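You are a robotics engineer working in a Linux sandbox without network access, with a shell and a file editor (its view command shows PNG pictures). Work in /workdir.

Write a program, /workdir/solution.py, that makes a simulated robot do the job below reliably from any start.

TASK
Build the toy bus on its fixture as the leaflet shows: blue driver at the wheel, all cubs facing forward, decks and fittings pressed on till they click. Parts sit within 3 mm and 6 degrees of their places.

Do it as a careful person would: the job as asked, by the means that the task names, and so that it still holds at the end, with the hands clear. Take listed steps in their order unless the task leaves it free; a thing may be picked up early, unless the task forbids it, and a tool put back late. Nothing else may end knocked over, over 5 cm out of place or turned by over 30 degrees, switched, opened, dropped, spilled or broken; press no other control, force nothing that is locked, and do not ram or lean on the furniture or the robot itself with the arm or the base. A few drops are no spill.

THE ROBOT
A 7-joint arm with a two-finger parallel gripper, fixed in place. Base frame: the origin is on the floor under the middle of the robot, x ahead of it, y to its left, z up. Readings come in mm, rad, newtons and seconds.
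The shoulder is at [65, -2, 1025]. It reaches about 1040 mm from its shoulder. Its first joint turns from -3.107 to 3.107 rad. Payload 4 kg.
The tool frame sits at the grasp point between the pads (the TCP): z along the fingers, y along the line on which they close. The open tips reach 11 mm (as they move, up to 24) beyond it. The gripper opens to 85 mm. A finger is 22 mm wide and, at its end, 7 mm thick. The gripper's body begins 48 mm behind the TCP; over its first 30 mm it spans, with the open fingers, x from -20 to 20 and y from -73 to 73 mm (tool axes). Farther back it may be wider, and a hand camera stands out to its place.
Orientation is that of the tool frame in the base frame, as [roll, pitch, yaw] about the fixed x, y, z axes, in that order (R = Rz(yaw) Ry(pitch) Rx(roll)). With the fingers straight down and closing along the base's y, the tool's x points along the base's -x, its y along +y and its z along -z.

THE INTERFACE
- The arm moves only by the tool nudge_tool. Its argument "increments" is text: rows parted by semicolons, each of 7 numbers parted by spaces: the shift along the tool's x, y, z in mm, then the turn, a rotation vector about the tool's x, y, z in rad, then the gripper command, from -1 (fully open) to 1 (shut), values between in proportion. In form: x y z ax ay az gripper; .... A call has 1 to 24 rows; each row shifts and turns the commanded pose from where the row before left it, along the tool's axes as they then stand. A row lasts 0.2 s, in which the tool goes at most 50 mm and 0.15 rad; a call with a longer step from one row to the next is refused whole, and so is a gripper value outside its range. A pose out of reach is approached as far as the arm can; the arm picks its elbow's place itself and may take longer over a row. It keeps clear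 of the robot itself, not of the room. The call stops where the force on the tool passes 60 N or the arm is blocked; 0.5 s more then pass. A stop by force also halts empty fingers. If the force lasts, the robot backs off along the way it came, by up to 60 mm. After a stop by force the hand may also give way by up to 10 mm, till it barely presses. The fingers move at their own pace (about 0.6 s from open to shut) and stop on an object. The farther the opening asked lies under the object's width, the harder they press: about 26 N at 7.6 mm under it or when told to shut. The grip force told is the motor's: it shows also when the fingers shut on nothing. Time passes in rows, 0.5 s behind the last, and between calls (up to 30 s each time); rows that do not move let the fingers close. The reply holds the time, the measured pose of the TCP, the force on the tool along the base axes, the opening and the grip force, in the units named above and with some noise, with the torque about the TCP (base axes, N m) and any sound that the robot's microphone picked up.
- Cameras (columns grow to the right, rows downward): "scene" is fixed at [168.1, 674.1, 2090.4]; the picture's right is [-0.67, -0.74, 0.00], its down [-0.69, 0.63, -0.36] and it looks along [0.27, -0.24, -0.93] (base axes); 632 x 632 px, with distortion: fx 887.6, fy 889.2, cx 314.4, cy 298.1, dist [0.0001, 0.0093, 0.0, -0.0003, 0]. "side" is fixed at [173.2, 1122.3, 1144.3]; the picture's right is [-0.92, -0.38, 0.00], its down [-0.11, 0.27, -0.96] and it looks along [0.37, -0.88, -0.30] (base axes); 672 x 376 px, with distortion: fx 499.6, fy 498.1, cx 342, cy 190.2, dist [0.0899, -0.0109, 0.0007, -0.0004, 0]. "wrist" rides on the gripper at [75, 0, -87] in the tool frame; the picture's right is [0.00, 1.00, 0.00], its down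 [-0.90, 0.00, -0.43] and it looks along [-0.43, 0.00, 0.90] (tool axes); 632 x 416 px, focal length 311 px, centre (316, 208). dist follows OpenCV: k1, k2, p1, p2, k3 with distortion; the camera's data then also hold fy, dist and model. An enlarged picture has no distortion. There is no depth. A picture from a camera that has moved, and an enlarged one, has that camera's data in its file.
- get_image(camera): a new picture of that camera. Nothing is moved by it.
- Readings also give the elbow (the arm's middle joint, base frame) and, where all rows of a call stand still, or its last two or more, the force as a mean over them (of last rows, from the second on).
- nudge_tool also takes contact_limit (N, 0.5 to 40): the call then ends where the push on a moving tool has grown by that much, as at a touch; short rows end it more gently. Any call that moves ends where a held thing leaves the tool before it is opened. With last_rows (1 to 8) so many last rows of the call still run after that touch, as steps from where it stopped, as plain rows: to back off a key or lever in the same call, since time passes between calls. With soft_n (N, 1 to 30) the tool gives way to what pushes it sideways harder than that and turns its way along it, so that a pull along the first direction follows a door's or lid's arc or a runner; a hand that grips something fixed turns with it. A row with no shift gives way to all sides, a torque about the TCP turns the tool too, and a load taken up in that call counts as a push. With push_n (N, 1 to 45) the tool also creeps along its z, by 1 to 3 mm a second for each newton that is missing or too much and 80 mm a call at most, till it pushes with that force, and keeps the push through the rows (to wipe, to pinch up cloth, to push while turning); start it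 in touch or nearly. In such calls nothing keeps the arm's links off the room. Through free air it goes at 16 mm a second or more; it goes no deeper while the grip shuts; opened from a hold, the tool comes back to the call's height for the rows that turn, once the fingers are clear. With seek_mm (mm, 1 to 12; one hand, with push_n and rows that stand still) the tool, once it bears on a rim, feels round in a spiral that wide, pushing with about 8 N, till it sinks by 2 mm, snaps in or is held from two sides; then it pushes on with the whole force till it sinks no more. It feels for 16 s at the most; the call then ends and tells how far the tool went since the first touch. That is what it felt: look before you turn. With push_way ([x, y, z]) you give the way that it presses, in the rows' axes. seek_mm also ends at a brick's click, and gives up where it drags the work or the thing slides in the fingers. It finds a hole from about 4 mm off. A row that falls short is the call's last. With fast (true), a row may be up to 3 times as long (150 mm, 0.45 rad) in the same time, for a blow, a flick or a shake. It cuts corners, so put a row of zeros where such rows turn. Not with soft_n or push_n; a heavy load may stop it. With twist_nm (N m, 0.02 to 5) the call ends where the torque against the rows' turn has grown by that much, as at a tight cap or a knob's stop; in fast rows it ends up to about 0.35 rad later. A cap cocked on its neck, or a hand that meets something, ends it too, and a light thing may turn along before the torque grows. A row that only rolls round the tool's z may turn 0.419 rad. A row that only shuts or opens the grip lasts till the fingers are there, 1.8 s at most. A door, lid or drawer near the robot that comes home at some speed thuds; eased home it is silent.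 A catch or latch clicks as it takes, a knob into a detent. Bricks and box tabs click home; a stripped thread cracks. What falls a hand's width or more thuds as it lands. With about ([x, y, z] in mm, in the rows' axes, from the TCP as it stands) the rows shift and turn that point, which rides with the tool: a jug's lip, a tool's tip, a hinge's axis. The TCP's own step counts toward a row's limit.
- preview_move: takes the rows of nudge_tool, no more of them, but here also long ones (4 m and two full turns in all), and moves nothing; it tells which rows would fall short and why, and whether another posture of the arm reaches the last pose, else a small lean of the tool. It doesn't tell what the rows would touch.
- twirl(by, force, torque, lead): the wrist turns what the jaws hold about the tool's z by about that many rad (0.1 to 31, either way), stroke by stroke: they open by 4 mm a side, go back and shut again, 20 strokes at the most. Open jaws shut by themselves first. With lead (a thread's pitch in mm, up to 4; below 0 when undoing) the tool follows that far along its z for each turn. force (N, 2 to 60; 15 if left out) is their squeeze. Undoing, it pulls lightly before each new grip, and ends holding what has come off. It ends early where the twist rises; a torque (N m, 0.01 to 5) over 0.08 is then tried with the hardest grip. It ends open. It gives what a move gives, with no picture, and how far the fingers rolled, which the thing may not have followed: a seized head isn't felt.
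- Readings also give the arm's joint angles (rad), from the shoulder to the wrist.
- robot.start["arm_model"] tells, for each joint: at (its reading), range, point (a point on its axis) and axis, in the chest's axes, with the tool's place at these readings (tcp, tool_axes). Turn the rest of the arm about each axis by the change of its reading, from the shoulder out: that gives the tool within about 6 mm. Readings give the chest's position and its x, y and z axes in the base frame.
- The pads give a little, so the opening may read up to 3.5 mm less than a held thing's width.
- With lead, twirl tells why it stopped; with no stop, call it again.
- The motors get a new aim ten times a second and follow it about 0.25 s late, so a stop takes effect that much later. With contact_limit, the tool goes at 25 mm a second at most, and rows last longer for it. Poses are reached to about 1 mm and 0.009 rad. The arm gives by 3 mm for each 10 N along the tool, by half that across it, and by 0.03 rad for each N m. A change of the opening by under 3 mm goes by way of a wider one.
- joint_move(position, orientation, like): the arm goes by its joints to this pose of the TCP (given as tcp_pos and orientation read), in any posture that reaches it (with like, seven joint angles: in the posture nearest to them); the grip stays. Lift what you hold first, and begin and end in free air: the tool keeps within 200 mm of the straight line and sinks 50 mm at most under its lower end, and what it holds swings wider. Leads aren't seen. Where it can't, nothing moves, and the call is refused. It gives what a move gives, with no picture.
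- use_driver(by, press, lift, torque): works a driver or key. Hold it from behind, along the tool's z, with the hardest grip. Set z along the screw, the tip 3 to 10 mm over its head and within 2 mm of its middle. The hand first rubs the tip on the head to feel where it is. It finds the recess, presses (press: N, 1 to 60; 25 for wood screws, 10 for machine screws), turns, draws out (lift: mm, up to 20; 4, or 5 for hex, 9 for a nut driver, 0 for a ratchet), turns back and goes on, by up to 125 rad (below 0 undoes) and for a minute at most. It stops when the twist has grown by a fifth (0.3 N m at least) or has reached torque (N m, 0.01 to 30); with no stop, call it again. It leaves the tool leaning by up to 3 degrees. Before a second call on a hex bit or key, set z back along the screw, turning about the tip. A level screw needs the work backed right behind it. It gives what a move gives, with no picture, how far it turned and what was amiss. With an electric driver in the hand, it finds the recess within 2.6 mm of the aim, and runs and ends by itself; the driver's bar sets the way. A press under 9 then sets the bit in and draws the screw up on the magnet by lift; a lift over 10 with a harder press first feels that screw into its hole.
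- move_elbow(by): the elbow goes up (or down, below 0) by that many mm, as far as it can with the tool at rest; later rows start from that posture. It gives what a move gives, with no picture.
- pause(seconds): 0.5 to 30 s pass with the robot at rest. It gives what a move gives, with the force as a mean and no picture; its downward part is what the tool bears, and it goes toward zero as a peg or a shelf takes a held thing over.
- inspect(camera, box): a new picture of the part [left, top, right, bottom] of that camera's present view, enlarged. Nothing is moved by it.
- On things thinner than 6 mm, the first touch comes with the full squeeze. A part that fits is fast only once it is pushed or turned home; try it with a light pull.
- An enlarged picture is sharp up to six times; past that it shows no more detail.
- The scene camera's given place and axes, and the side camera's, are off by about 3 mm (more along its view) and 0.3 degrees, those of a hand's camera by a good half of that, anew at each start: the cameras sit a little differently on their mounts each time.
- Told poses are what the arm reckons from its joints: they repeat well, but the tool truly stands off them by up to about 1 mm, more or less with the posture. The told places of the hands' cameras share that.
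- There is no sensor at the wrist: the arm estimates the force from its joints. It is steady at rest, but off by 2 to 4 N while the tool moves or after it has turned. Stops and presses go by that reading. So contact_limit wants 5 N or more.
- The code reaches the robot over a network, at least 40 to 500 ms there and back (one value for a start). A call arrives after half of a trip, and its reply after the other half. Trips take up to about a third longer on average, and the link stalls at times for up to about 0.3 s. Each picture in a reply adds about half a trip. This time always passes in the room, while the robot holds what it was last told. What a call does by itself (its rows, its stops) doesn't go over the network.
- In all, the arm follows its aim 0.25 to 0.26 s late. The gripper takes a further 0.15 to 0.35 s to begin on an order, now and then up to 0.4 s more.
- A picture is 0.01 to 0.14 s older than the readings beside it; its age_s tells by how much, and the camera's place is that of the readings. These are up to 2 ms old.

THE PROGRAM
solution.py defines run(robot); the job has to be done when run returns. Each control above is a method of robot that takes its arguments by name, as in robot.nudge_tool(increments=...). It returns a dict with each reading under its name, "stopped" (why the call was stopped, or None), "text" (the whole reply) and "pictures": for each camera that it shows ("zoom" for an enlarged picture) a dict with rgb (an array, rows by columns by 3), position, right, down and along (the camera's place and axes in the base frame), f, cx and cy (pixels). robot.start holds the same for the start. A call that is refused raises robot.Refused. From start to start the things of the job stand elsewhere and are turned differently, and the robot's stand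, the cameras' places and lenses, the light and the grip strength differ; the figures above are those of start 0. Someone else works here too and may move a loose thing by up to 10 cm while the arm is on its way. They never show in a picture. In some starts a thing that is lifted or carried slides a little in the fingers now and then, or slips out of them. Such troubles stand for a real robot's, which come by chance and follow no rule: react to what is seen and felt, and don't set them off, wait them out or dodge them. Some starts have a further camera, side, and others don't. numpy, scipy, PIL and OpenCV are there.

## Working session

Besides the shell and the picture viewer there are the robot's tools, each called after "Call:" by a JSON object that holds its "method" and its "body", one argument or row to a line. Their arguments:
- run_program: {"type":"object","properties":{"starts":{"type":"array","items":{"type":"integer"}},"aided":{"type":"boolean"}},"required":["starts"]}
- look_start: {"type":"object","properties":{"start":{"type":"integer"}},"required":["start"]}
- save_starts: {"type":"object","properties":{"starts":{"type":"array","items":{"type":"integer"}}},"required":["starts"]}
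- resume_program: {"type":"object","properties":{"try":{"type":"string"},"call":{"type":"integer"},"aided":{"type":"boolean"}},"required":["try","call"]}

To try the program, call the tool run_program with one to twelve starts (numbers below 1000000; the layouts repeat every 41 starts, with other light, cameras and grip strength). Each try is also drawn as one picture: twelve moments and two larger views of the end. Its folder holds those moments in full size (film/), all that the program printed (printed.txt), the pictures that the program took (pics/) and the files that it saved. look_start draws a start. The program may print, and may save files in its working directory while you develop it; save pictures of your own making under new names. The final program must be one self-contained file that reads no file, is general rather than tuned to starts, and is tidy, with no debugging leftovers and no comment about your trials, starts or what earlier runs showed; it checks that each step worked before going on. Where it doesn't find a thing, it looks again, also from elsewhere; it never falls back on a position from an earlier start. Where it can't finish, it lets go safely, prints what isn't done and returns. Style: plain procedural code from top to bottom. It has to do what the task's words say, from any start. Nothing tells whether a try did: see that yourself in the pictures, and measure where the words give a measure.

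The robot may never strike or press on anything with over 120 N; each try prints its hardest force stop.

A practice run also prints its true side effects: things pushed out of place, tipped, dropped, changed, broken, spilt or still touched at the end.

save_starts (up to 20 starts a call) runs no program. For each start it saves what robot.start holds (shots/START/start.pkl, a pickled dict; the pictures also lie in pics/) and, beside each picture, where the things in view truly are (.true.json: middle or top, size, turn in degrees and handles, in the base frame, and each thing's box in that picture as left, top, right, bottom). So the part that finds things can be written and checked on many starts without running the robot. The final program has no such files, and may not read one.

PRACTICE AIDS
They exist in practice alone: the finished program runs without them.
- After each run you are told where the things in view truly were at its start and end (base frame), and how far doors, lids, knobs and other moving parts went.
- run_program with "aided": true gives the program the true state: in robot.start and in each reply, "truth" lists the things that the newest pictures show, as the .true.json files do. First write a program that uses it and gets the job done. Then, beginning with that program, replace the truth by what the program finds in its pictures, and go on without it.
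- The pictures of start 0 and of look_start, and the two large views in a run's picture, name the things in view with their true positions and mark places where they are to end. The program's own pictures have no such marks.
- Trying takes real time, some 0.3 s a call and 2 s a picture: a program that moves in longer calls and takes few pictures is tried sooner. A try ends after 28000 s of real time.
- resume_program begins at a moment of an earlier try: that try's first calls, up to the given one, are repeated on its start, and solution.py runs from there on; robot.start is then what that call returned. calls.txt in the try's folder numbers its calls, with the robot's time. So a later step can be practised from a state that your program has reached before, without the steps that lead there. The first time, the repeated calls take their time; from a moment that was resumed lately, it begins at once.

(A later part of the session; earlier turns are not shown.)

```bash
cd /workdir && awk 'length>120 {print FILENAME": "FNR}' src/*.py; wc -l src/*.py; cat dev/mk.sh; cat dev/dbg.py; ls
```

```text
   16 src/00_head.py
  163 src/10_geom.py
  154 src/20_shapes.py
  175 src/30_fit.py
  379 src/35_find.py
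  218 src/40_arm.py
  141 src/45_look.py
  323 src/50_grip.py
  335 src/60_handle.py
  176 src/70_job.py
 2080 total
#!/bin/bash
# usage: mk.sh extra.py  -> solution.py from src + extra
cd /workdir; cat src/*.py > solution.py; for f in "$@"; do cat $f >> solution.py; done; python3 -m py_compile solution.py


# ======== development hooks
import pickle, time, traceback, copy, sys, builtins
np.set_printoptions(precision=2,suppress=True,linewidth=200)
PICS=[0]; MAXPICS=520; LOG=[]; CALLS=[0]; LAST=[None]; SNAPS={}; TEXT=[]
def log(*a): TEXT.append(' '.join(str(x) for x in a))
def print(*a,**k):
    log('!!',*a); builtins.print('[%d]'%CALLS[0],*a)
def slim(v): return {k:(slim(x) if k=='changes' else x) for k,x in v.items() if k not in ('rgb','slopes','bare','seen')}
class Spy:
    def __init__(s,r): s.r=r; s.start=r.start; s.Refused=r.Refused; LAST[0]=r.start
    def __getattr__(s,n):
        f=getattr(s.r,n)
        def g(**k):
            CALLS[0]+=1; PICS[0]+=n in('inspect','get_image')
            assert PICS[0]<MAXPICS,'too many pictures'
            r=f(**k); LAST[0]=r if 'time_s' in r else LAST[0]
            if n not in ('inspect','get_image'):
                extra=[l for l in r['text'].split('\n') if l.split(':')[0] not in ('time_s','tcp_pos','orientation','force','torque','gripper_width','gripper_force','joint angles','elbow','chest position','chest axes','mean force') and not l.startswith('joints allow')]
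                if extra or n not in ('nudge_tool','pause'): log('    [%d]'%CALLS[0],n if n!='nudge_tool' else '',' | '.join(extra)[:260],'tcp',np.array(r['tcp_pos']),'w',r['gripper_width'],'' if n=='nudge_tool' and 'changed by' in r['text'] else np.array(r['joint angles']))
            return r
        return g
def wrapper(name):
    def deco(f):
        old=globals()[name]
        def g(*a,**k): return f(old,*a,**k)
        globals()[name]=g
    return deco
def caller(): return [f.name for f in traceback.extract_stack()[:-1] if f.name not in ('g','w','<listcomp>','<genexpr>','<lambda>','caller','logfit')]
@wrapper('enlarged')
def w(old,*a,**k):
    v=old(*a,**k); v['call']=CALLS[0]; return v
def logfit(who,thing,views,T,a,axes=np.eye(3),**k):
    fr=pivot(SHAPES[thing['kind']],thing['T'],axes)
    log('  fit[%d] %s %s a=%.2f d='%(CALLS[0],who,thing['kind'],a),untwist(inverse(fr)@T@inverse(thing['T'])@fr))
    LOG.append(dict(who=who,kind=thing['kind'],T0=thing['T'],T=T,a=a,views=[slim(v) for v in views],near=[(t['kind'],t['T']) for t in around(thing)],axes=axes,**k))
@wrapper('fit')
def w(old,thing,views,*a,**k):
    T,s=old(thing,views,*a,**k); who=caller()[-1]
    if who in ('reach_for','check_bus'): logfit(who,thing,views,T,s)
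    return T,s
@wrapper('best_way_round')
def w(old,thing,T,views,slack):
    T,s=old(thing,T,views,slack); who=caller()[-1]
    if who!='fit_freely': logfit(who,thing,views,T,s)
    return T,s
@wrapper('fit_freely')
def w(old,thing,guesses,views):
    T,s=old(thing,guesses,views); logfit('FREE '+caller()[-1],thing,views,T,s); log('     lean %.0f bottom %.1f'%(lean_of(T),bottom_of(thing['kind'],T)-STATE['table'])); return T,s
@wrapper('fit_in_hand')
def w(old,v,hold,tries):
    h,s=old(v,hold,tries); logfit('in_hand',dict(STATE['held'],T=v['tool']@hold),[v],v['tool']@h,s,v['tool'][:3,:3]); LOG[-1]['near']=[(t['kind'],t['T']) for t in around(STATE['held'])]; return h,s
@wrapper('edges_kept')
def w(old,*a):
    k=old(*a); log('  kept %.2f'%k); return k
@wrapper('turn_on_peg')
def w(old,thing):
    print('TURN',thing['kind']); old(thing)
def save():
    pickle.dump(dict(log=LOG,snaps=SNAPS),open('dbg.pkl','wb')); open('log.txt','w').write('\n'.join(TEXT)+'\n')
def snap():
    SNAPS[CALLS[0]]=copy.deepcopy({k:(slim(v) if k.endswith('view') and v else v) for k,v in STATE.items() if k not in ('robot','bare table')})
SEEN=[None]
@wrapper('advance')
def w(old,step):
    if SEEN[0] is not step:
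        SEEN[0]=step
        log('STEP',STEPS.index(step),step,'call',CALLS[0],'t=%.0f'%LAST[0]['time_s'],'cpu %.0f'%time.process_time())
    snap(); return old(step)
@wrapper('recover')
def w(old):
    snap(); log('RECOVER call',CALLS[0],'holding',holding(),STATE['width']); return old()
@wrapper('check_bus')
def w(old):
    snap(); log(' check_bus call',CALLS[0]); return old()
@wrapper('take_stock')
def w(old):
    snap(); before=list(STATE['things']); c=CALLS[0]; old()
    (print if before else log)('STOCK call',c,'-',CALLS[0],'lacking',lacking(STATE['things']),'gone',[t['kind'] for t in before if not any(t is u for u in STATE['things'])],'new',['%s %s %.2f%s'%(t['kind'],t['T'][:3,3].round().astype(int).tolist(),t['score'],' LEAN %.0f'%lean_of(t['T']) if lean_of(t['T'])>5 else '') for t in STATE['things'] if not any(t is u for u in before) and (before or t['score']<0.5)])
@wrapper('calibrate')
def w(old,f):
    old(f); log('mount',untwist(STATE['mount']),'table %.2f'%STATE['table'],'fixture',f['T'][:3,3],'%.2f'%yaw_of(f['T']))
@wrapper('pick')
def w(old,thing,plan):
    log('  pick' if 'fit_on' in caller() else '  SHIFT',thing['kind'],thing['T'][:3,3],'yaw %.1f lean %.0f'%(yaw_of(thing['T']),lean_of(thing['T'])),'tilt %.0f'%(180-lean_of(thing['T']@plan['pose'])),'w %.1f %.1f'%(plan['width'],plan['opening']),'room %.1f'%plan['room'],'to',plan['goal'][:3,3],'lean %.0f'%lean_of(plan['goal']),{k:round(float(v),2) for k,v in thing.get('shirt',{}).items()} or '')
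    old(thing,plan); log('  held w=%.1f f=%.1f'%(STATE['width'],LAST[0]['gripper_force']))
@wrapper('look_in_hand')
def w(old):
    h=STATE['hold']; old()
    if h is not STATE['hold']: log('  SLID',untwist(STATE['hold']@inverse(h)))
@wrapper('press')
def w(old,goal,force):
    old(goal,force); log('  pressed %d: off'%force,STATE['tool'][:3,3]-goal[:3,3],'F',np.array(LAST[0]['force']))
@wrapper('rake')
def w(old,thing,plan):
    path=plan['path']; log('  RAKE',thing['kind'],thing['T'][:3,3],plan['opening'],polar(path[0]),polar(path[-1]),len(path)); old(thing,plan); log('  raked to',thing['T'][:3,3])
@wrapper('run')
def w(old,robot):
    try: old(Spy(robot))
    except Exception: print(traceback.format_exc())
    print('END pics',PICS[0],'t=%.0f'%LAST[0]['time_s'],'cpu %.0f'%time.process_time())
    save()
__pycache__
dev
pics
runs
shots
solution.py
src
start0
```

```bash
cd /workdir && cat src/00_head.py src/10_geom.py src/20_shapes.py
```

```text
"""Builds the toy bus on its fixture, in the order of the leaflet.

Every part is known by its shape. The scene camera finds the parts, the hand camera measures them by
fitting their edges, and each is gripped, checked in the fingers, set in, pressed home and checked again.
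Lengths are in mm and angles in degrees; a pose is a 4 x 4 matrix in the base frame.
"""
import itertools
import re

import cv2
import numpy as np
from scipy.ndimage import binary_fill_holes, distance_transform_edt, median_filter
from scipy.spatial import ConvexHull
from scipy.spatial.transform import Rotation


# ---------------------------------------------------------------- geometry

def unit(v):
    v = np.asarray(v, float)
    return v / np.maximum(np.linalg.norm(v, axis=-1, keepdims=True), 1e-12)


def wrap(angle, period=360.0):
    return (angle + period / 2) % period - period / 2


def level(angle):
    """The level unit vector with this heading in degrees."""
    return np.array([np.cos(np.radians(angle)), np.sin(np.radians(angle)), 0.0])


def pose(place=(0, 0, 0), yaw=0.0, turn=None):
    T = np.eye(4)
    T[:3, :3] = Rotation.from_euler("z", yaw, degrees=True).as_matrix() if turn is None else turn
    T[:3, 3] = place
    return T


def apply(T, points):
    return np.asarray(points, float) @ T[:3, :3].T + T[:3, 3]


def inverse(T):
    return pose(-T[:3, :3].T @ T[:3, 3], turn=T[:3, :3].T)


def twist(step):
    """The pose for a shift (mm) and a rotation vector (degrees)."""
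    return pose(step[:3], turn=Rotation.from_rotvec(step[3:], degrees=True).as_matrix())


def untwist(T):
    return np.r_[T[:3, 3], Rotation.from_matrix(T[:3, :3]).as_rotvec(degrees=True)]


def yaw_of(T):
    return np.degrees(np.arctan2(T[1, 0], T[0, 0]))


def lean_of(T):
    return np.degrees(np.arccos(np.clip(T[2, 2], -1, 1)))


def circle(radius, x=0.0, y=0.0, n=24):
    a = 2 * np.pi * np.arange(n) / n
    return np.c_[x + radius * np.cos(a), y + radius * np.sin(a)]


def oblong(x0, x1, y0, y1):
    return np.array([[x0, y0], [x1, y0], [x1, y1], [x0, y1]], float)


def at_height(outline, z):
    return np.c_[outline, np.full(len(outline), float(z))]


def prism(outline, z0, z1):
    return np.vstack([at_height(outline, z0), at_height(outline, z1)])


def box(x0, x1, y0, y1, z0, z1):
    return prism(oblong(x0, x1, y0, y1), z0, z1)


def lathe(profile, x=0.0, y=0.0, n=24):
    """Points of a turned solid; the profile lists (radius, height)."""
    return np.vstack([at_height(circle(r, x, y, n), z) for r, z in profile])


def ball(middle, radii, n=16):
    a = np.linspace(-1.45, 1.45, n // 2 + 1)
    return lathe(zip(np.cos(a), np.sin(a)), n=n) * radii + middle


def skin(faces, pitch):
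    """Points about a pitch apart all over these triangles."""
    points = []
    for a, b, c in faces:
        n = int(max(np.linalg.norm(b - a), np.linalg.norm(c - a), np.linalg.norm(c - b)) / pitch) + 1
        i, j = np.triu_indices(n + 1)
        points.append(a + np.outer(i / n, b - a) + np.outer(1 - j / n, c - a))
    points = np.vstack(points)
    return points[np.unique(np.round(points / pitch), axis=0, return_index=True)[1]]


def build(solids, marks=(), period=360, roll=360):
    """A shape from convex solids (paint, points) and closed lines drawn on them (points, outward normal).

    It looks the same after a turn by the period about its z (0 for a round thing), or by the roll about its y.
    """
    corners, edges, sides, planes, paints, faces = [], [], [], [], [], []
    count = 0
    for paint, points in solids:
        hull = ConvexHull(points)
        normals = hull.equations[:, :3]
        for i, (face, neighbours) in enumerate(zip(hull.simplices, hull.neighbors)):
            for k, j in enumerate(neighbours):
                if j > i and normals[i] @ normals[j] < 0.9999:
                    edges.append(np.delete(face, k) + count)
                    sides.append([normals[i], normals[j]])
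        planes.append(np.unique(hull.equations.round(5), axis=0))
        paints.append(paint)
        faces += list(points[hull.simplices])
        corners.append(points)
        count += len(points)
    sharp = [a @ b < 0.6 for a, b in sides]
    for points, normal in marks:
        n = len(points)
        edges += [[count + i, count + (i + 1) % n] for i in range(n)]
        sides += [[unit(normal)] * 2] * n
        sharp += [True] * n
        corners.append(points)
        count += n
    corners = np.vstack(corners)
    low, high = corners.min(0), corners.max(0)
    radius = np.linalg.norm(high - low) / 2
    return dict(corners=corners, edges=np.array(edges), sides=np.array(sides), sharp=np.array(sharp),
                planes=planes, paints=np.array(paints), solids=[points for _, points in solids],
                middle=(low + high) / 2, radius=radius, period=period, roll=roll,
                skin=skin(faces, max(1.5, radius / 40)))


def first_hits(shape, eye, points, margin=0.0):
    """Where the rays from the eye through the points enter the shape (1 is at the point), and which solid."""
    rays = (points - eye).astype(np.float32)
    nearest, solid = np.full(len(points), np.inf), np.full(len(points), -1)
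    for k, planes in enumerate(shape["planes"]):
        rate = rays @ planes[:, :3].T.astype(np.float32)
        rate[np.abs(rate) < 1e-6] = 1e-6
        t = -(planes[:, :3] @ eye + planes[:, 3] + margin).astype(np.float32) / rate
        enter = np.where(rate < 0, t, 0).max(1)
        hit = (enter < np.where(rate > 0, t, np.inf).min(1)) & (enter < nearest)
        nearest[hit], solid[hit] = enter[hit], k
    return nearest, solid


def hidden(points, eye, things):
    """Which points lie behind any of the things, given as (shape, pose)."""
    behind = np.zeros(len(points), bool)
    for shape, T in things:
        back = inverse(T)
        behind |= first_hits(shape, apply(back, eye), apply(back, points), 0.12)[0] < 1
    return behind


def edge_samples(shape, eye, count):
    """Corner pairs and fractions of points spread evenly over the edges that face the eye, and their pitch."""
    a, b = shape["corners"][shape["edges"].T]
    sight = unit(eye - a)
    facing = np.einsum("ijk,ik->ij", shape["sides"], sight)
    shown = ((facing[:, 0] > 0) != (facing[:, 1] > 0)) | (shape["sharp"] & (facing.min(1) > 0.12))
    length = np.linalg.norm(np.cross(b - a, sight), axis=1) * shown
    total = np.cumsum(length)
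    along = (np.arange(count) + 0.5) * total[-1] / count
    which = np.searchsorted(total, along)
    return shape["edges"][which], 1 - (total[which] - along) / length[which], total[-1] / count


# ---------------------------------------------------------------- the things (x forward, z up from the foot)

UP = (0, 0, 1)


def nosed(half_length, half_width, corner):
    x, y = half_length, half_width
    return np.array([[-x, -y], [x - corner, -y], [x, corner - y], [x, y - corner], [x - corner, y], [-x, y]])


def peg(x, y, radius, z0, z1):
    return lathe([(radius, z0), (radius, z1 - 1), (radius - 1, z1)], x, y, 12)


def flat(outline, z):
    return at_height(outline, z), UP


def facing_front(outline, x):
    return np.c_[np.full(len(outline), float(x)), outline], (1, 0, 0)


def on_both_sides(outline, y):
    return [(np.insert(outline, 1, side * y, axis=1), (0, side, 0)) for side in (-1, 1)]


def fixture_shape():
    solids = [("grey", box(-111.7, 111.7, -51.8, 51.8, 0, 6)), ("grey", box(-87.5, 87.5, -21.8, 21.8, 6, 15.7))]
    walls = [(-85.6, 0, 180, 26.2), (85.6, 0, 0, 14.1)]
    for side in (-1, 1):
        walls += [(-80.3, side * 26.6, side * 90, 5), (79.5, side * 20.5, side * 45, 8.3)]
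        solids += [("grey", box(side * 111.7, side * 134.2, -12, 12, 0, 5.8)),
                   ("grey", lathe([(5.1, 5.8), (5.1, 6.7)], side * 124.4, 0, 16))]
    for x, y, yaw, half in walls:
        section = [(0, 6), (3.8, 6), (3.8, 20.9), (1.3, 20.9), (0, 19.1)]
        solids.append(("black", apply(pose((x, y, 0), yaw), [[a, b, z] for a, z in section for b in (-half, half)])))
    arrow = np.array([[15.8, -45.6], [27.2, -41.1], [15.8, -36.6]])
    return build(solids, [flat(oblong(-30, 30, -48.1, -34.1), 6), flat(arrow, 6)])


def stand_shape():
    solids = [("grey", box(-62, 62, -42, 42, 0, 3))]
    for s in (-1, 1):
        solids += [("grey", box(s * 62, s * 84.2, -12, 12, 0, 3)), ("grey", lathe([(5, 3), (5, 6)], s * 74.2, 0, 16))]
        solids += [("grey", box(s * 31 + t * 12, s * 31 + t * 16, -42, 42, 3, 6.4)) for t in (-1, 1)]
    return build(solids, period=180)


def leaflet_shape():
    lean = pose(turn=Rotation.from_euler("y", -60, degrees=True).as_matrix())
    return build([("white", apply(lean, box(0, 303, -210, 210, 0, 2)))])


def chassis_shape():
    solids = [("blue", prism(nosed(85, 26, 12), 0.4, 8)), ("blue", peg(71, 0, 2.9, 8, 19)),
              ("blue", peg(-74, 0, 2.9, 8, 19))]
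    prong = [(2.45, 8), (5.8, 8), (5.8, 21), (4.3, 21), (2.45, 18.3)]
    for s in (-1, 1):
        solids += [("blue", box(s * 20.5, s * 23, -12.5, 12.5, 8, 11.9)),
                   ("blue", box(-20.5, 20.5, s * 12.5, s * 15, 8, 11.9))]
        for t in (-1, 1):
            solids.append(("blue", box(s * 52 - 2.45, s * 52 + 2.45, t * 17, t * 22, 8, 12.8)))
            solids += [("blue", np.array([[s * 52 + u * a, t * y, z] for a, z in prong for y in (17, 22)]))
                       for u in (-1, 1)]
    return build(solids)


def wheel_set_shape():
    def on_axle(profile, n):
        return lathe(profile, n=n)[:, [0, 2, 1]] + [0, 0, 20]

    solids = [("white", on_axle([(6, -15.1), (6, 15.1)], 16)), ("grey", on_axle([(2, -28.2), (2, 28.2)], 10))]
    marks = []
    for s in (-1, 1):
        solids.append(("black", on_axle([(18.3, s * 28.2), (19.9, s * 29.8), (19.9, s * 36.2), (18.3, s * 37.9)], 32)))
        marks += [(on_axle([(12.45, s * 28.2)], 24), (0, -s, 0)), (on_axle([(12.45, s * 37.9)], 24), (0, s, 0))]
    return build(solids, marks, period=180, roll=1)


def lower_deck_shape():
    solids = [("red", prism(nosed(85, 26, 12), 0.3, 30)), ("red", peg(41, 0, 2.4, 30, 37.2))]
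    for side in (-1, 1):
        solids += [("red", peg(x, side * 19, 2.9, 30, 38.2)) for x in (-76, 44)]
        solids.append(("red", peg(67, side * 11, 2.4, 30, 37.2)))
    return build(solids, [flat(circle(12.4, x, 0, 32), 30) for x in (-52, -17, 18)])


def upper_deck_shape():
    outline = np.vstack([circle(5.4, x, y, 16) for x in (-63.7, 63.7) for y in (-20.7, 20.7)])
    marks = [flat(circle(12.1, x, 0, 32), 16) for x in (-39, -6, 27)]
    marks += [flat(circle(3.4, x, y, 16), 16) for x in (-60, 60) for y in (-19, 19)]
    marks += [flat(oblong(42.3, 52.3, -14.2, 14.2), 16), *on_both_sides(oblong(-60, 60, 5.2, 9), 26.1)]
    return build([("yellow", prism(outline, 0.4, 16))], marks)


def bonnet_shape():
    grille = [facing_front(oblong(-10, 10, z - 1.15, z + 1.15), 14) for z in (4.1, 7.95, 11.8)]
    return build([("yellow", prism(nosed(14, 23.9, 10.7), 0.3, 14.8)), ("yellow", peg(1.4, 0, 2.45, 14.8, 22.2))],
                 grille)


def petals(heading, offset, z, radius, thickness):
    return [("purple", ball(level(heading + 72 * k) * offset + [0, 0, z], (radius, radius, thickness), 10))
            for k in range(5)]


def steering_wheel_shape():
    ring = [(7.9, 12.8), (8.7, 13), (9.3, 13.6), (9.5, 14.4), (9.4, 14.95), (9.1, 15.2)]
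    spokes = [(apply(pose(yaw=yaw), [[1, y, 15.2], [5.8, y, 15.2]]), UP) for yaw in (0, 120, 240) for y in (-1, 1)]
    return build([("grey", lathe([(6, 0), (6, 1.2), (4.8, 3.9)])), ("grey", lathe([(4.8, 3), (4.8, 11.3)])),
                  ("grey", lathe(ring, n=30))], spokes, 120)


def pillar_shape():
    return build([("white", lathe([(6.9, 0), (6.9, 9), (5.55, 10.7)])), ("white", lathe([(5.55, 10), (5.55, 42)])),
                  ("white", lathe([(5.55, 41), (6.6, 41.8), (6.6, 42.1)])),
                  ("white", lathe([(3, 42), (3, 49), (2, 50.1)], n=16))], period=0)


def cub_shape():
    a = np.linspace(0, np.pi / 2, 5)
    middle, radii = np.array([0, 0, 28.7]), np.array([10.4, 12.4, 11.3])
    solids = [("shirt", lathe([(9.5, 0.3), (10.5, 1.3), *zip(4.4 + 6.1 * np.cos(a), 14.8 + 6.1 * np.sin(a))])),
              ("cream", ball(middle, radii, 20)), ("cream", ball((9.2, 0, 26.1), (2.7, 4.45, 3.2), 10)),
              *petals(180, 3.75, 39.9, 3, 2.55)]
    marks = [facing_front(circle(1.35, 0, z, 8), 10.5) for z in (9, 13.5)]
    marks.append(facing_front(circle(1, n=8) * [1.2, 0.7] + [0, 27.3], 11.8))
    for side in (-1, 1):
        solids.append(("cream", ball((0, side * 9.5, 34.8), (2, 3.4, 3.4), 12)))
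        eye = circle(1, n=8) * [0.7, 0.85] + [side * 4.85, 31.7]
        eye = np.c_[10.55 * np.sqrt(1 - (((eye - middle[1:]) / radii[1:]) ** 2).sum(1)), eye]
        marks.append((eye, (eye.mean(0) - middle) / radii ** 2))
    return build(solids, marks)


SHAPES = {
    "fixture": fixture_shape(),
    "stand": stand_shape(),
    "leaflet": leaflet_shape(),
    "chassis": chassis_shape(),
    "ballast": build([("grey", box(-19.9, 19.9, -11.8, 11.8, 0.2, 13))], period=180, roll=180),
    "wheel set": wheel_set_shape(),
    "lower deck": lower_deck_shape(),
    "steering wheel": steering_wheel_shape(),
    "cub": cub_shape(),
    "bonnet": bonnet_shape(),
    "flower": build([("purple", lathe([(6.05, 0.2), (6.05, 10.6)])), *petals(90, 5.3, 12, 4.05, 3.45)], period=72),
    "pillar": pillar_shape(),
    "upper deck": upper_deck_shape(),
    "windscreen": build([("grey", box(-4, 4, -13, 13, 0.2, 11)), ("cyan", box(-1.85, 1.85, -16.6, 16.6, 11.7, 30.5))],
                        period=180),
}
```

```bash
cd /workdir && cat src/30_fit.py src/35_find.py
```

```text
# ---------------------------------------------------------------- fitting shapes to pictures

def project(view, points):
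    p = apply(inverse(view["pose"]), points)
    return p[..., :2] / np.maximum(p[..., 2:], 1e-3) * view["f"] + view["centre"]


def on_level(view, pixels, z):
    """Where the rays through these pixels meet the height z."""
    slant = (np.asarray(pixels, float) - view["centre"]) / view["f"]
    rays = np.concatenate([slant, np.ones_like(slant[..., :1])], -1) @ view["pose"][:3, :3].T
    eye = view["pose"][:3, 3]
    return eye + rays * (z - eye[2]) / rays[..., 2:]


def camera_matrix(view):
    """The matrix that takes a direction in the base frame to a pixel."""
    return np.vstack([np.c_[np.eye(2) * view["f"], view["centre"]], UP]) @ view["pose"][:3, :3].T


def inside(view, pixels, border=2):
    rows, columns = view["rgb"].shape[:2]
    return ((pixels >= border) & (pixels <= [columns - 1 - border, rows - 1 - border])).all(-1)


def sample(image, pixels):
    pixels = np.ascontiguousarray(pixels, np.float32)
    return cv2.remap(image, pixels, None, cv2.INTER_LINEAR, borderMode=cv2.BORDER_REPLICATE)


def slopes(view):
    """The picture's gradients of brightness and of two colour differences, and the level of their noise."""
    if "slopes" not in view:
        log = np.log(cv2.GaussianBlur(view["rgb"].astype(np.float32), (0, 0), 1.1) + 25)
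        mixed = log @ np.array([[1 / 3, 1, 0.5], [1 / 3, -1, 0.5], [1 / 3, 0, -1]], np.float32)
        gx, gy = cv2.Scharr(mixed, -1, 1, 0) / 32, cv2.Scharr(mixed, -1, 0, 1) / 32
        view["slopes"] = gx, gy, 0.004 + 2 * np.median(np.linalg.norm(gx[::3, ::3], axis=2))
    return view["slopes"]


def edge_peaks(view, pixels, normals, reach):
    """Offsets (pixels along the normals) and strengths (0 to 1) of the picture's edges near these points."""
    gx, gy, noise = slopes(view)
    steps = np.arange(-reach - 1, reach + 2)
    line = pixels[:, None] + steps[:, None] * normals[:, None]
    nx, ny = normals[:, None, :1], normals[:, None, 1:]
    sx, sy = sample(gx, line), sample(gy, line)
    across = np.linalg.norm(sx * nx + sy * ny, axis=2)
    lengthwise = np.linalg.norm(sy * nx - sx * ny, axis=2)
    left, mid, right = across[:, :-2], across[:, 1:-1], across[:, 2:]
    clean = np.maximum(mid - 1.5 * lengthwise[:, 1:-1], 0)
    strength = clean ** 2 / (clean ** 2 + noise ** 2) * clean ** 0.15 / 0.05 ** 0.15
    strength *= (mid >= left) & (mid > right) & inside(view, line[:, 1:-1])
    shift = 0.5 * (left - right) / np.minimum(left - 2 * mid + right, -1e-9)
    return steps[1:-1] + np.clip(shift, -0.5, 0.5), np.minimum(strength, 1.0)


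def trace(shape, T, view, near=(), count=400):
    """The shape's visible edge points: base frame places, pixels, normals in the picture, and their pitch."""
    eye = view["pose"][:3, 3]
    pairs, part, pitch = edge_samples(shape, apply(inverse(T), eye), count)
    a, b = apply(T, shape["corners"][pairs.T])
    points = a + (b - a) * part[:, None]
    pixels = project(view, points)
    normals = unit(project(view, points + 0.1 * unit(b - a)) - pixels) @ np.array([[0, 1], [-1, 0]])
    keep = inside(view, pixels, 4)
    if "seen" in view:
        keep[keep] = view["seen"][tuple(pixels[keep].astype(int).T[::-1])]
    keep[keep] = ~hidden(points[keep], eye, [(shape, T), *near, *view["blockers"]])
    return points[keep], pixels[keep], normals[keep], pitch


def sensitivity(view, points, normals, frame):
    """Pixels that edge points move along their normals for each mm and degree that they move in the frame."""
    base, local = project(view, points), apply(inverse(frame), points)
    moved = [project(view, apply(frame @ twist(step), local)) for step in np.eye(6) * 0.01]
    return np.stack([((m - base) * normals).sum(1) / 0.01 for m in moved], 1)


def pixels_per_mm(view, point):
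    return view["f"] / np.linalg.norm(point - view["pose"][:3, 3])


def pivot(shape, T, axes):
    return pose(apply(T, shape["middle"]), turn=axes)


def search(shape, T, views, span, near=(), axes=np.eye(3)):
    """The pose within the span (six half ranges, mm and degrees along the axes) that covers most edges."""
    span, frame = np.array(span, float), pivot(shape, T, axes)
    traced = []
    for view in views:
        points, pixels, normals, _ = trace(shape, T, view, near, 260)
        if len(points) > 10:
            traced.append((view, pixels, normals, sensitivity(view, points, normals, frame),
                           pixels_per_mm(view, frame[:3, 3])))
    if not traced:
        return T
    effect = np.max([np.percentile(np.abs(J), 85, axis=0) / scale for *_, J, scale in traced], 0) * span
    pitch = 0.3
    while np.prod(2 * np.ceil(effect / pitch) + 1) > 25000:
        pitch *= 1.1
    ranges = [np.linspace(-s, s, 2 * int(np.ceil(e / pitch)) + 1) for s, e in zip(span, effect)]
    steps = np.stack(np.meshgrid(*ranges), -1).reshape(-1, 6).astype(np.float32)
    score = np.zeros(len(steps))
    for view, pixels, normals, J, scale in traced:
        reach = int((np.abs(J) @ span).max()) + 2
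        _, strength = edge_peaks(view, pixels, normals, reach)
        width = max(1.0, 0.7 * pitch * scale)
        smear = strength.copy()
        for k in range(1, min(int(2.5 * width) + 1, reach)):
            fade = np.exp(-0.5 * (k / width) ** 2)
            smear[:, k:] = np.maximum(smear[:, k:], fade * strength[:, :-k])
            smear[:, :-k] = np.maximum(smear[:, :-k], fade * strength[:, k:])
        index = (steps @ J.T.astype(np.float32) + (reach + 0.5)).astype(np.int32)
        index += np.arange(len(J), dtype=np.int32) * smear.shape[1]
        score += smear.astype(np.float32).ravel()[index].sum(1)
    score *= 1 - 0.03 * (steps ** 2 / np.maximum(span, 1e-6) ** 2).mean(1)
    return frame @ twist(steps[score.argmax()].astype(float)) @ inverse(frame) @ T


def match(view, pixels, normals, width):
    """For each point, the offset of the best edge within about the width, and how well it agrees (0 to 1)."""
    offsets, strength = edge_peaks(view, pixels, normals, int(3 * width) + 1)
    weight = strength * np.exp(-0.5 * (offsets / width) ** 2)
    rows, best = np.arange(len(pixels)), weight.argmax(1)
    return offsets[rows, best], weight[rows, best]


def refine(shape, T, views, slack, near=(), axes=np.eye(3), widths=(0.8, 0.5, 0.35, 0.25, 0.2, 0.2)):
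    """The pose pulled onto the nearest edges, and its agreement. Slack is the doubt in each freedom."""
    slack, total, agreement = np.maximum(slack, 1e-4), np.zeros(6), 0.0
    for width in widths:
        frame = pivot(shape, T, axes)
        normal, target, weights = np.diag(1 / slack ** 2), -total / slack ** 2, []
        for view in views:
            points, pixels, normals, _ = trace(shape, T, view, near)
            if len(points) < 10:
                continue
            scale = pixels_per_mm(view, frame[:3, 3])
            offset, weight = match(view, pixels, normals, max(width * scale, 1.0))
            J = sensitivity(view, points, normals, frame) / scale
            normal = normal + 2 * J.T @ (J * weight[:, None])
            target = target + 2 * J.T @ (weight * offset / scale)
            weights.append(weight)
        if not weights:
            return T, 0.0
        step = np.linalg.solve(normal, target)
        total += step
        T = frame @ twist(step) @ inverse(frame) @ T
        agreement = np.concatenate(weights).mean()
    return T, agreement


def edges_kept(shape, T, before, now):
    """The share of the shape's edges in the earlier view that the camera shows at the very same place now."""
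    _, pixels, normals, _ = trace(shape, T, before)
    if len(pixels) < 10:
        return 0.0
    offset, weight = match(before, pixels, normals, 3.0)
    there = (pixels + normals * offset[:, None] - before["centre"]) * now["f"] / before["f"] + now["centre"]
    return np.average(match(now, there, normals, 1.2)[1], weights=weight + 1e-6)


def evidence(shape, T, views, near=(), width=0.3):
    """The length of edges that the views bear out, less a fifth of all that should show."""
    total = 0.0
    for view in views:
        _, pixels, normals, pitch = trace(shape, T, view, near)
        if len(pixels):
            _, weight = match(view, pixels, normals, max(width * pixels_per_mm(view, T[:3, 3]), 1.0))
            total += pitch * (weight - 0.2).sum()
    return total


# ---------------------------------------------------------------- finding things on the table

HUES = {"red": (340, 372, 0.35), "orange": (8, 32, 0.5), "yellow": (32, 62, 0.3), "green": (95, 170, 0.3),
        "cyan": (170, 208, 0.15), "blue": (200, 245, 0.35), "purple": (255, 305, 0.22)}
SHIRTS = ("blue", "green", "orange")

# What there is to find, in the order of the search: how many, and what gives each away.
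STOCK = {"leaflet": (1, "lettering"), "chassis": (1, "blue"), "lower deck": (1, "red"), "upper deck": (1, "yellow"),
         "wheel set": (2, "dark"), "fixture": (1, "bulk"), "stand": (1, "bulk"), "bonnet": (1, "yellow"),
         "cub": (6, "purple"), "flower": (1, "purple"), "windscreen": (1, "cyan"), "steering wheel": (1, "dark"),
         "pillar": (4, "edges"), "ballast": (1, "edges")}
FURNITURE = ("leaflet", "stand", "fixture")


def pixel_grid(columns, rows):
    return np.stack(np.meshgrid(columns, rows), -1)


def stitch(tiles, whole, zoom=3):
    """One sharp view from enlarged pictures of a fixed camera, each shaded like the whole picture."""
    size = tuple(zoom * n for n in whole["rgb"].shape[1::-1])
    view = dict(whole, f=whole["f"] * zoom, centre=(whole["centre"] + 0.5) * zoom - 0.5)
    view["rgb"], soft = cv2.resize(whole["rgb"], size), cv2.blur(whole["rgb"], (3, 3))
    for tile in tiles:
        shape = tile["rgb"].shape[1::-1]
        grid = pixel_grid(*[(np.arange(40) + 0.5) * n / 40 - 0.5 for n in shape])
        there = sample(soft, (grid - tile["centre"]) * whole["f"] / tile["f"] + whole["centre"])
        gain = median_filter((there + 1.0) / (sample(cv2.blur(tile["rgb"], (9, 9)), grid) + 1.0), (9, 9, 1))
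        rgb = np.clip(tile["rgb"] * cv2.resize(cv2.blur(gain, (5, 5)), shape), 0, 255).astype(np.uint8)
        ratio = view["f"] / tile["f"]
        cv2.warpAffine(rgb, np.c_[np.eye(2) * ratio, view["centre"] - ratio * tile["centre"]], size, view["rgb"],
                       cv2.INTER_LINEAR, cv2.BORDER_TRANSPARENT)
    return view


def paint_maps(rgb, table):
    """For each paint, where the picture shows it, judged against the colour of the table."""
    hue, strength, light = cv2.split(cv2.cvtColor((rgb / table).astype(np.float32), cv2.COLOR_RGB2HSV))
    maps = {name: ((hue - low) % 360 < high - low) & (strength > least) & (light > 0.25)
            for name, (low, high, least) in HUES.items()}
    maps.update(black=(light < 0.8) & (strength < 0.4), white=(light > 1.1) & (strength < 0.25),
                grey=strength < 0.25, shirt=np.any([maps[name] for name in SHIRTS], 0),
                cream=(light > 0.9) & (strength > 0.06) & (strength < 0.4) & (hue > 10) & (hue < 70))
    return maps


def table_colour(view, point):
    if "bare" not in view:
        return np.full(3, np.median(view["rgb"][::8, ::8]))
    return sample(view["bare"]["rgb"], project(view["bare"], point)[None, None])[0, 0]


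def from_above(view, middle, radius, scale):
    """The view as if its camera looked straight down, cut to a square round the middle; scale is pixels a mm."""
    eye, size = view["pose"][:3, 3], 2 * int(radius * scale) + 1
    top = dict(pose=pose(eye, turn=np.diag([1.0, -1, -1])), f=scale * (eye[2] - middle[2]), centre=np.zeros(2),
               blockers=view["blockers"], table=table_colour(view, middle))
    top["centre"] = size // 2 - project(top, middle)
    fine = max(1, round(pixels_per_mm(view, middle) / scale))
    finer = dict(top, f=top["f"] * fine, centre=(top["centre"] + 0.5) * fine - 0.5)
    warp = camera_matrix(view) @ np.linalg.inv(camera_matrix(finer))
    rgb = cv2.warpPerspective(view["rgb"], warp, (size * fine,) * 2, flags=cv2.INTER_LINEAR | cv2.WARP_INVERSE_MAP,
                              borderMode=cv2.BORDER_REPLICATE)
    top["rgb"] = cv2.resize(rgb, (size, size), interpolation=cv2.INTER_AREA)
    top["seen"] = inside(view, project(view, on_level(top, pixel_grid(*[np.arange(size)] * 2), middle[2])))
    return top


def paint_samples(shape, T, view, near=()):
    """Pixels spread over the shape, by the paint that should show there."""
    eye, corners = view["pose"][:3, 3], project(view, apply(T, shape["corners"]))
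    pixels = pixel_grid(*np.linspace(corners.min(0), corners.max(0), 20).T).reshape(-1, 2)
    pixels = pixels[inside(view, pixels)]
    points, back = on_level(view, pixels, T[2, 3] - 100), inverse(T)
    depth, solid = first_hits(shape, apply(back, eye), apply(back, points), 0.3)
    keep = solid >= 0
    keep[keep] = ~hidden(eye + (points[keep] - eye) * depth[keep, None], eye, [*near, *view["blockers"]])
    paints = shape["paints"][solid]
    found = {name: pixels[keep & (paints == name)] for name in set(shape["paints"])}
    return {name: there for name, there in found.items() if len(there) >= max(2, 0.07 * keep.sum())}


def paint_share(maps, pixels):
    return maps[tuple(np.round(pixels).astype(int).T[::-1])].mean()


def sweep(shape, turns, view, seed, reach, near=()):
    """The likeliest few poses, each in one of the turns, resting at the seed's height and within reach of it."""
    scale = min(2.4, 40 / shape["radius"])
    top = from_above(view, seed, reach + 1.6 * shape["radius"] + 10 / scale, scale)
    gx, gy, noise = slopes(top)
    maps = {name: cv2.blur(there * top["seen"].astype(np.float32), (3, 3))
            for name, there in paint_maps(top["rgb"], top["table"]).items()}
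    for k in range(8):
        x, y, _ = level(22.5 * k).astype(np.float32)
        clean = np.maximum(np.linalg.norm(gx * x + gy * y, axis=2) - 1.5 * np.linalg.norm(gy * x - gx * y, axis=2), 0)
        maps[k] = clean / (clean + noise) * top["seen"]
    n, everywhere = int(reach * scale), np.ones_like(top["seen"])

    def gather(keys, pixels):
        total = np.zeros((2 * n + 1, 2 * n + 1), np.float32)
        for key, (x, y) in zip(keys, np.round(pixels).astype(int)):
            total += maps[key][y - n:y + n + 1, x - n:x + n + 1]
        return total / max(len(pixels), 1)

    best = []
    for turn in turns:
        T = pose(seed - turn @ shape["middle"], turn=turn)
        T[2, 3] = seed[2] - (shape["corners"] @ turn[2]).min() - 0.2
        _, pixels, normals, _ = trace(shape, T, dict(top, seen=everywhere), near, 140)
        keep = inside(top, pixels, n + 1)
        edges = gather(np.round(np.degrees(np.arctan2(*normals[keep].T[::-1])) / 22.5).astype(int) % 8, pixels[keep])
        paints = [gather([name] * len(there), there[inside(top, there, n + 1)])
                  for name, there in paint_samples(shape, T, top, near).items()]
        score = edges * (0.3 + sum(paints) / max(len(paints), 1))
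        y, x = np.unravel_index(score.argmax(), score.shape)
        shrink = 1 - shape["middle"][2] / (view["pose"][2, 3] - seed[2])
        best.append((score.max(), pose(np.array([x - n, n - y, 0]) * shrink / scale) @ T))
    likely = []
    for _, T in sorted(best, key=lambda pair: -pair[0]):
        if len(likely) < 3 and all(np.trace(T[:3, :3].T @ other[:3, :3]) < 2.9 for other in likely):
            likely.append(T)
    return likely


def turned(shape, T, yaw):
    """The pose turned about the shape's own upright line through its middle."""
    return T @ pose(shape["middle"], yaw) @ pose(-shape["middle"])


def turns_of(shape, rest):
    period = max(shape["period"], 1) if abs(rest[2, 2]) > 0.99 else 360
    return [pose(yaw=yaw)[:3, :3] @ rest for yaw in np.arange(0, period, 6 if shape["radius"] > 50 else 15)]


def relief(things, table):
    """A function that tells for points how high the things, or the table, stand there."""
    def cells(points):
        return tuple(np.clip(points[:, :2] / 2 + 400.5, 0, 999).astype(int).T)

    heights = np.full((1000, 1000), table, np.float32)
    points = cloud(thing for thing in things if thing["kind"] != "leaflet")
    np.maximum.at(heights, cells(points), points[:, 2])
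    heights = cv2.morphologyEx(heights, cv2.MORPH_CLOSE, np.ones((3, 3)))
    return lambda points: heights[cells(points)]


def come_to_rest(shape, T, ground, steps=(0.2, 0.15, 0.1, 0.03, 0)):
    """The pose into which the shape would sink and tip on the ground, by steps of at most so many rad."""
    local, weight = np.vstack([shape["skin"][::6], shape["corners"]]), shape["skin"].mean(0)
    for step in steps:
        points, centre = apply(T, local), apply(T, weight)
        tips = pixel_grid(*[np.linspace(-step, step, 9)] * 2).reshape(-1, 2)
        lifts = (ground(points) - points[:, 2] - tips @ (points - centre)[:, :2].T).max(1)
        best = np.argmin(lifts + 0.3 * np.linalg.norm(tips, axis=1))
        sink = twist([0, 0, lifts[best], *np.degrees([tips[best, 1], -tips[best, 0]]), 0])
        T = pose(centre) @ sink @ pose(-centre) @ T
    return T


def righted(shape, T):
    """The most upright of the poses that look the same as T."""
    rolls = np.arange(0, 360, shape["roll"])
    roll = rolls[np.argmax(T[2, 2] * np.cos(np.radians(rolls)) + T[2, 0] * np.sin(np.radians(rolls)))]
    return T @ pose(shape["middle"]) @ twist([0, 0, 0, 0, roll, 0]) @ pose(-shape["middle"])


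def resting_turns(shape):
    """The turns in which the shape may rest: upright, on its sides and on its head."""
    turns = [np.eye(3)]
    for yaw, lean in [(yaw, 85) for yaw in range(0, shape["period"] or 1, 90)] + [(45, 160)]:
        T = pose(turn=Rotation.from_euler("zy", [yaw, lean], degrees=True).as_matrix())
        turn = righted(shape, come_to_rest(shape, T, lambda points: 0, [0.2] * 9 + [0.1, 0.05, 0.02, 0.01]))[:3, :3]
        ups = [apply(pose(yaw=spin), turn[2]) for spin in range(0, 360, shape["period"] or 10)]
        if (np.array(ups) @ np.array(turns)[:, 2].T).max() < 0.8:
            turns.append(turn)
    return turns


def judge(shape, T, view, near=()):
    """The pose pulled onto the picture's edges, and how well edges and paints bear it out (0 to 1)."""
    scale = min(pixels_per_mm(view, T[:3, 3]), 300 / shape["radius"])
    top = from_above(view, apply(T, shape["middle"]), 1.2 * shape["radius"] + 12, scale)
    doubt = max(1.5, shape["radius"] / 25)
    T = search(shape, T, [top], (doubt, doubt, 0, 0, 0, 4 if shape["period"] else 0), near)
    widths = np.geomspace(0.8, 0.4, 4) * max(1, doubt / 4)
    T, agreement = refine(shape, T, [top], (5, 5, 0, 0, 0, 8), near, widths=widths)
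    maps = paint_maps(top["rgb"], top["table"])
    shares = [paint_share(maps[name], there) for name, there in paint_samples(shape, T, top, near).items()]
    return T, agreement * (0.3 + 0.7 * np.mean(shares or [0]))


def shirt_votes(T, view, near=()):
    """How much of a cub's shirt shows each of the shirt colours."""
    there = paint_samples(SHAPES["cub"], T, view, near).get("shirt", np.zeros((0, 2)))
    maps = paint_maps(sample(view["rgb"], there[None]), table_colour(view, T[:3, 3])) if len(there) else {}
    return {name: maps[name].sum() / (len(there) + 10) if maps else 0.0 for name in SHIRTS}


def table_top(top):
    """The bare table's pixels in a view from above (the largest plain area), and those that it surrounds."""
    gx, gy, noise = slopes(top)
    rough = np.sqrt((gx ** 2 + gy ** 2).sum(2)) > 2 * noise
    plain = top["seen"] & (distance_transform_edt(~rough) > 3)
    _, labels, stats, _ = cv2.connectedComponentsWithStats(plain.astype(np.uint8), connectivity=4)
    plain = labels == 1 + stats[1:, cv2.CC_STAT_AREA].argmax()
    closed = distance_transform_edt(distance_transform_edt(~np.pad(plain, 40)) < 32)[40:-40, 40:-40] > 31
    return plain, binary_fill_holes(closed | plain) & top["seen"]


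def spread(image, sigma):
    """A wide blur, done on a smaller copy."""
    step = max(1.0, sigma / 3)
    small = cv2.resize(image.astype(np.float32), None, fx=1 / step, fy=1 / step, interpolation=cv2.INTER_AREA)
    return cv2.resize(cv2.GaussianBlur(small, (0, 0), sigma / step), image.shape[1::-1])


def blot(mask, view, thing):
    """Clears the pixels of the mask that the thing accounts for."""
    shape, T = SHAPES[thing["kind"]], thing["T"]
    rim = int((5 + shape["radius"] ** 2 / 8000) * pixels_per_mm(view, T[:3, 3]))
    for solid in shape["solids"]:
        outline = cv2.convexHull(np.round(project(view, apply(T, solid))).astype(np.int32))
        cv2.polylines(cv2.fillConvexPoly(mask, outline, 0), [outline], True, 0, rim)


def as_blockers(things):
    return [(SHAPES[thing["kind"]], thing["T"]) for thing in things]


def corners_of(thing):
    return apply(thing["T"], SHAPES[thing["kind"]]["corners"])


def middle_of(thing):
    return apply(thing["T"], SHAPES[thing["kind"]]["middle"])


def skin_of(thing):
    return apply(thing["T"], SHAPES[thing["kind"]]["skin"])


def cloud(things):
    return np.vstack([np.zeros((0, 3))] + [skin_of(thing) for thing in things])


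def clashes(thing, things):
    """Whether the thing would stand partly inside any of the things."""
    points = skin_of(thing)[::3]
    for shape, T in as_blockers(things):
        local = apply(inverse(T), points)
        local = local[np.linalg.norm(local - shape["middle"], axis=1) < shape["radius"]]
        within = sum(((local @ planes[:, :3].T + planes[:, 3]).max(1) < -0.7).sum() for planes in shape["planes"])
        if within > 0.02 * len(points):
            return True
    return False


def best_near(kind, view, seed, things, rest=np.eye(3), ground=None):
    """The best fitting thing of this kind near the seed that rests in this way; with a ground, also on other things."""
    shape = SHAPES[kind]
    turns = turns_of(shape, rest)
    near = as_blockers(thing for thing in things if np.linalg.norm(thing["T"][:3, 3] - seed) < 200)
    if kind == "leaflet":
        turns = [turn for turn in turns if turn[:, 0] @ unit(seed * [1, 1, 0]) > 0.5]
        for reach in (200, 120):
            seed = np.r_[apply(sweep(shape, turns, view, seed, reach)[0], shape["middle"])[:2], seed[2]]
    guesses = sweep(shape, turns, view, seed, min(0.8 * shape["radius"] + 6, 80), near if kind == "stand" else ())
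    judged = sorted((judge(shape, T, view, near) for T in guesses), key=lambda pair: -pair[1])
    if shape["period"] == 360 and kind != "leaflet":
        judged.append(judge(shape, turned(shape, judged[0][0], 180), view, near))
    found = [thing for T, score in judged if not clashes(thing := dict(kind=kind, T=T, score=score), things)]
    for T in guesses if ground else ():
        middle = apply(T, shape["middle"])
        rise = apply(come_to_rest(shape, T, ground), shape["middle"])[2] - middle[2]
        if abs(rise) > 2:
            T = pose(on_level(view, project(view, middle), middle[2] + rise) - middle) @ T
            T, score = judge(shape, come_to_rest(shape, T, ground), view, near)
            found.append(dict(kind=kind, T=T, score=score))
    return max(found, key=lambda thing: thing["score"], default=dict(score=0))


def changes(view, before):
    """The view with a map of what has changed (0 to 1) since the earlier one in the place of its picture."""
    now, then = (np.log(cv2.GaussianBlur(one["rgb"].astype(np.float32), (0, 0), 1) + 25) for one in (view, before))
    change = np.linalg.norm(now - then - np.median(now - then, (0, 1)), axis=2)
    least = max(0.12, 4 * np.median(change))
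    return dict(view, rgb=np.clip(change / least - 1, 0, 1).astype(np.float32))


def lacking(things):
    counts = {kind: count - sum(thing["kind"] == kind for thing in things) for kind, (count, _) in STOCK.items()}
    return {kind: count for kind, count in counts.items() if count > 0}


def find_fallen(kind, view, ray, things, changed):
    """The best fitting thing of this kind, in any posture, at about the place that the ray from the camera meets."""
    shape, ground = SHAPES[kind], relief(things, ray[-1, 2])
    met = ray[np.argmax(ground(ray) > ray[:, 2] - 0.5)]
    seed = np.r_[on_level(view, project(view, met), met[2] + shape["middle"][2])[:2], met[2]]
    best = dict(score=0)
    for rest in resting_turns(shape):
        thing = best_near(kind, view, seed, things, rest, ground if changed else None)
        if thing["score"] and changed:
            share = sample(changed["rgb"], project(changed, skin_of(thing))[None]).mean()
            thing["score"] *= 0.6 + 0.6 * share if lies_on_table(thing, ray[-1, 2]) else 1.2 * share
        best = max(best, thing, key=lambda thing: thing["score"])
        if best["score"] > 0.7:
            break
    return best


def lies_on_table(thing, table):
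    return corners_of(thing)[:, 2].min() < table + 4.5


def find_things(view, middle, radius, things, fallen=False, mistaken=()):
    """Adds to the things those of the stock that are lacking and show in the view, near this middle of the table.

    Gives the view from above, and in it the pixels of the table on which nothing unknown stands.
    """
    top = from_above(view, middle, radius, 0.8)
    plain, table = table_top(top)
    bare = spread(top["rgb"] * plain[..., None], 50) + 0.01 * np.median(top["rgb"][plain], 0)
    view["bare"] = dict(top, rgb=(bare / (spread(plain, 50)[..., None] + 0.01)).astype(np.float32))
    signs = paint_maps(top["rgb"], view["bare"]["rgb"])
    gx, gy, noise = slopes(top)
    edges = np.sqrt((gx ** 2 + gy ** 2).sum(2)) > 4 * noise
    beyond = top["seen"] & ~table & (distance_transform_edt(~table) < 200)
    signs.update(edges=edges, bulk=~plain, dark=signs["black"] & edges,
                 lettering=edges * spread(signs["white"], 8) * beyond)
    changed, free = view.get("changes"), table.astype(np.float32)
    fresh = free * from_above(changed, middle, radius, 0.8)["rgb"] if changed else 0 * free
    for thing in things:
        blot(free, top, thing)

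    def accept(thing):
        things.append(thing)
        blot(free, top, thing)
        blot(fresh, top, thing)

    def worth(thing):
        return thing["score"] - 0.15 * sum(one["kind"] == thing["kind"] and clashes(thing, [one]) for one in mistaken)

    def seeds(kind, count):
        """The pixels at which the kind's sign shows best, then those that have changed, then all else unexplained."""
        size, own = SHAPES[kind]["radius"], signs[STOCK[kind][1]]
        for sign, mask in ((own, 1 if kind == "leaflet" else free), (fresh, 1), (~plain * fallen, free)):
            untried = np.ones_like(free)
            for _ in range(count + (2 + 2 * fallen if size > 40 else 10)):
                for thing in doubtful:
                    cv2.circle(untried, np.int32(project(top, middle_of(thing))), int(size), 0, -1)
                density = (spread(sign * mask, 0.35 * size) - spread(sign * mask, 1.2 * size)) * untried
                y, x = np.unravel_index(density.argmax(), density.shape)
                if density[y, x] < 0.01 or kind not in lacking(things):
                    break
                cv2.circle(untried, (int(x), int(y)), int(0.55 * size), 0, -1)
                yield x, y

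    for kind, count in lacking(things).items():
        shape, doubtful = SHAPES[kind], []
        for x, y in seeds(kind, count):
            if fallen and kind not in FURNITURE:
                ray = np.array([on_level(top, (x, y), middle[2] + rise) for rise in range(150, -1, -2)])
                thing = find_fallen(kind, view, ray, things, changed)
            else:
                seed = on_level(top, (x, y), middle[2] + shape["middle"][2])
                thing = best_near(kind, view, np.r_[seed[:2], middle[2] + 3 * (kind == "wheel set")], things)
            if thing["score"] > 0.3 and worth(thing) > 0.6:
                accept(thing)
            elif thing["score"] > 0.3:
                doubtful.append(thing)
        for thing in sorted(doubtful, key=worth, reverse=True):
            rivals = [one for one in things if one["kind"] == kind or not fallen]
            if kind in lacking(things) and worth(thing) > 0.25 and not clashes(thing, rivals):
                accept(thing)
    return top, table & ((distance_transform_edt(~plain) < 5) | (distance_transform_edt(~table | (free > 0)) < 14))
```

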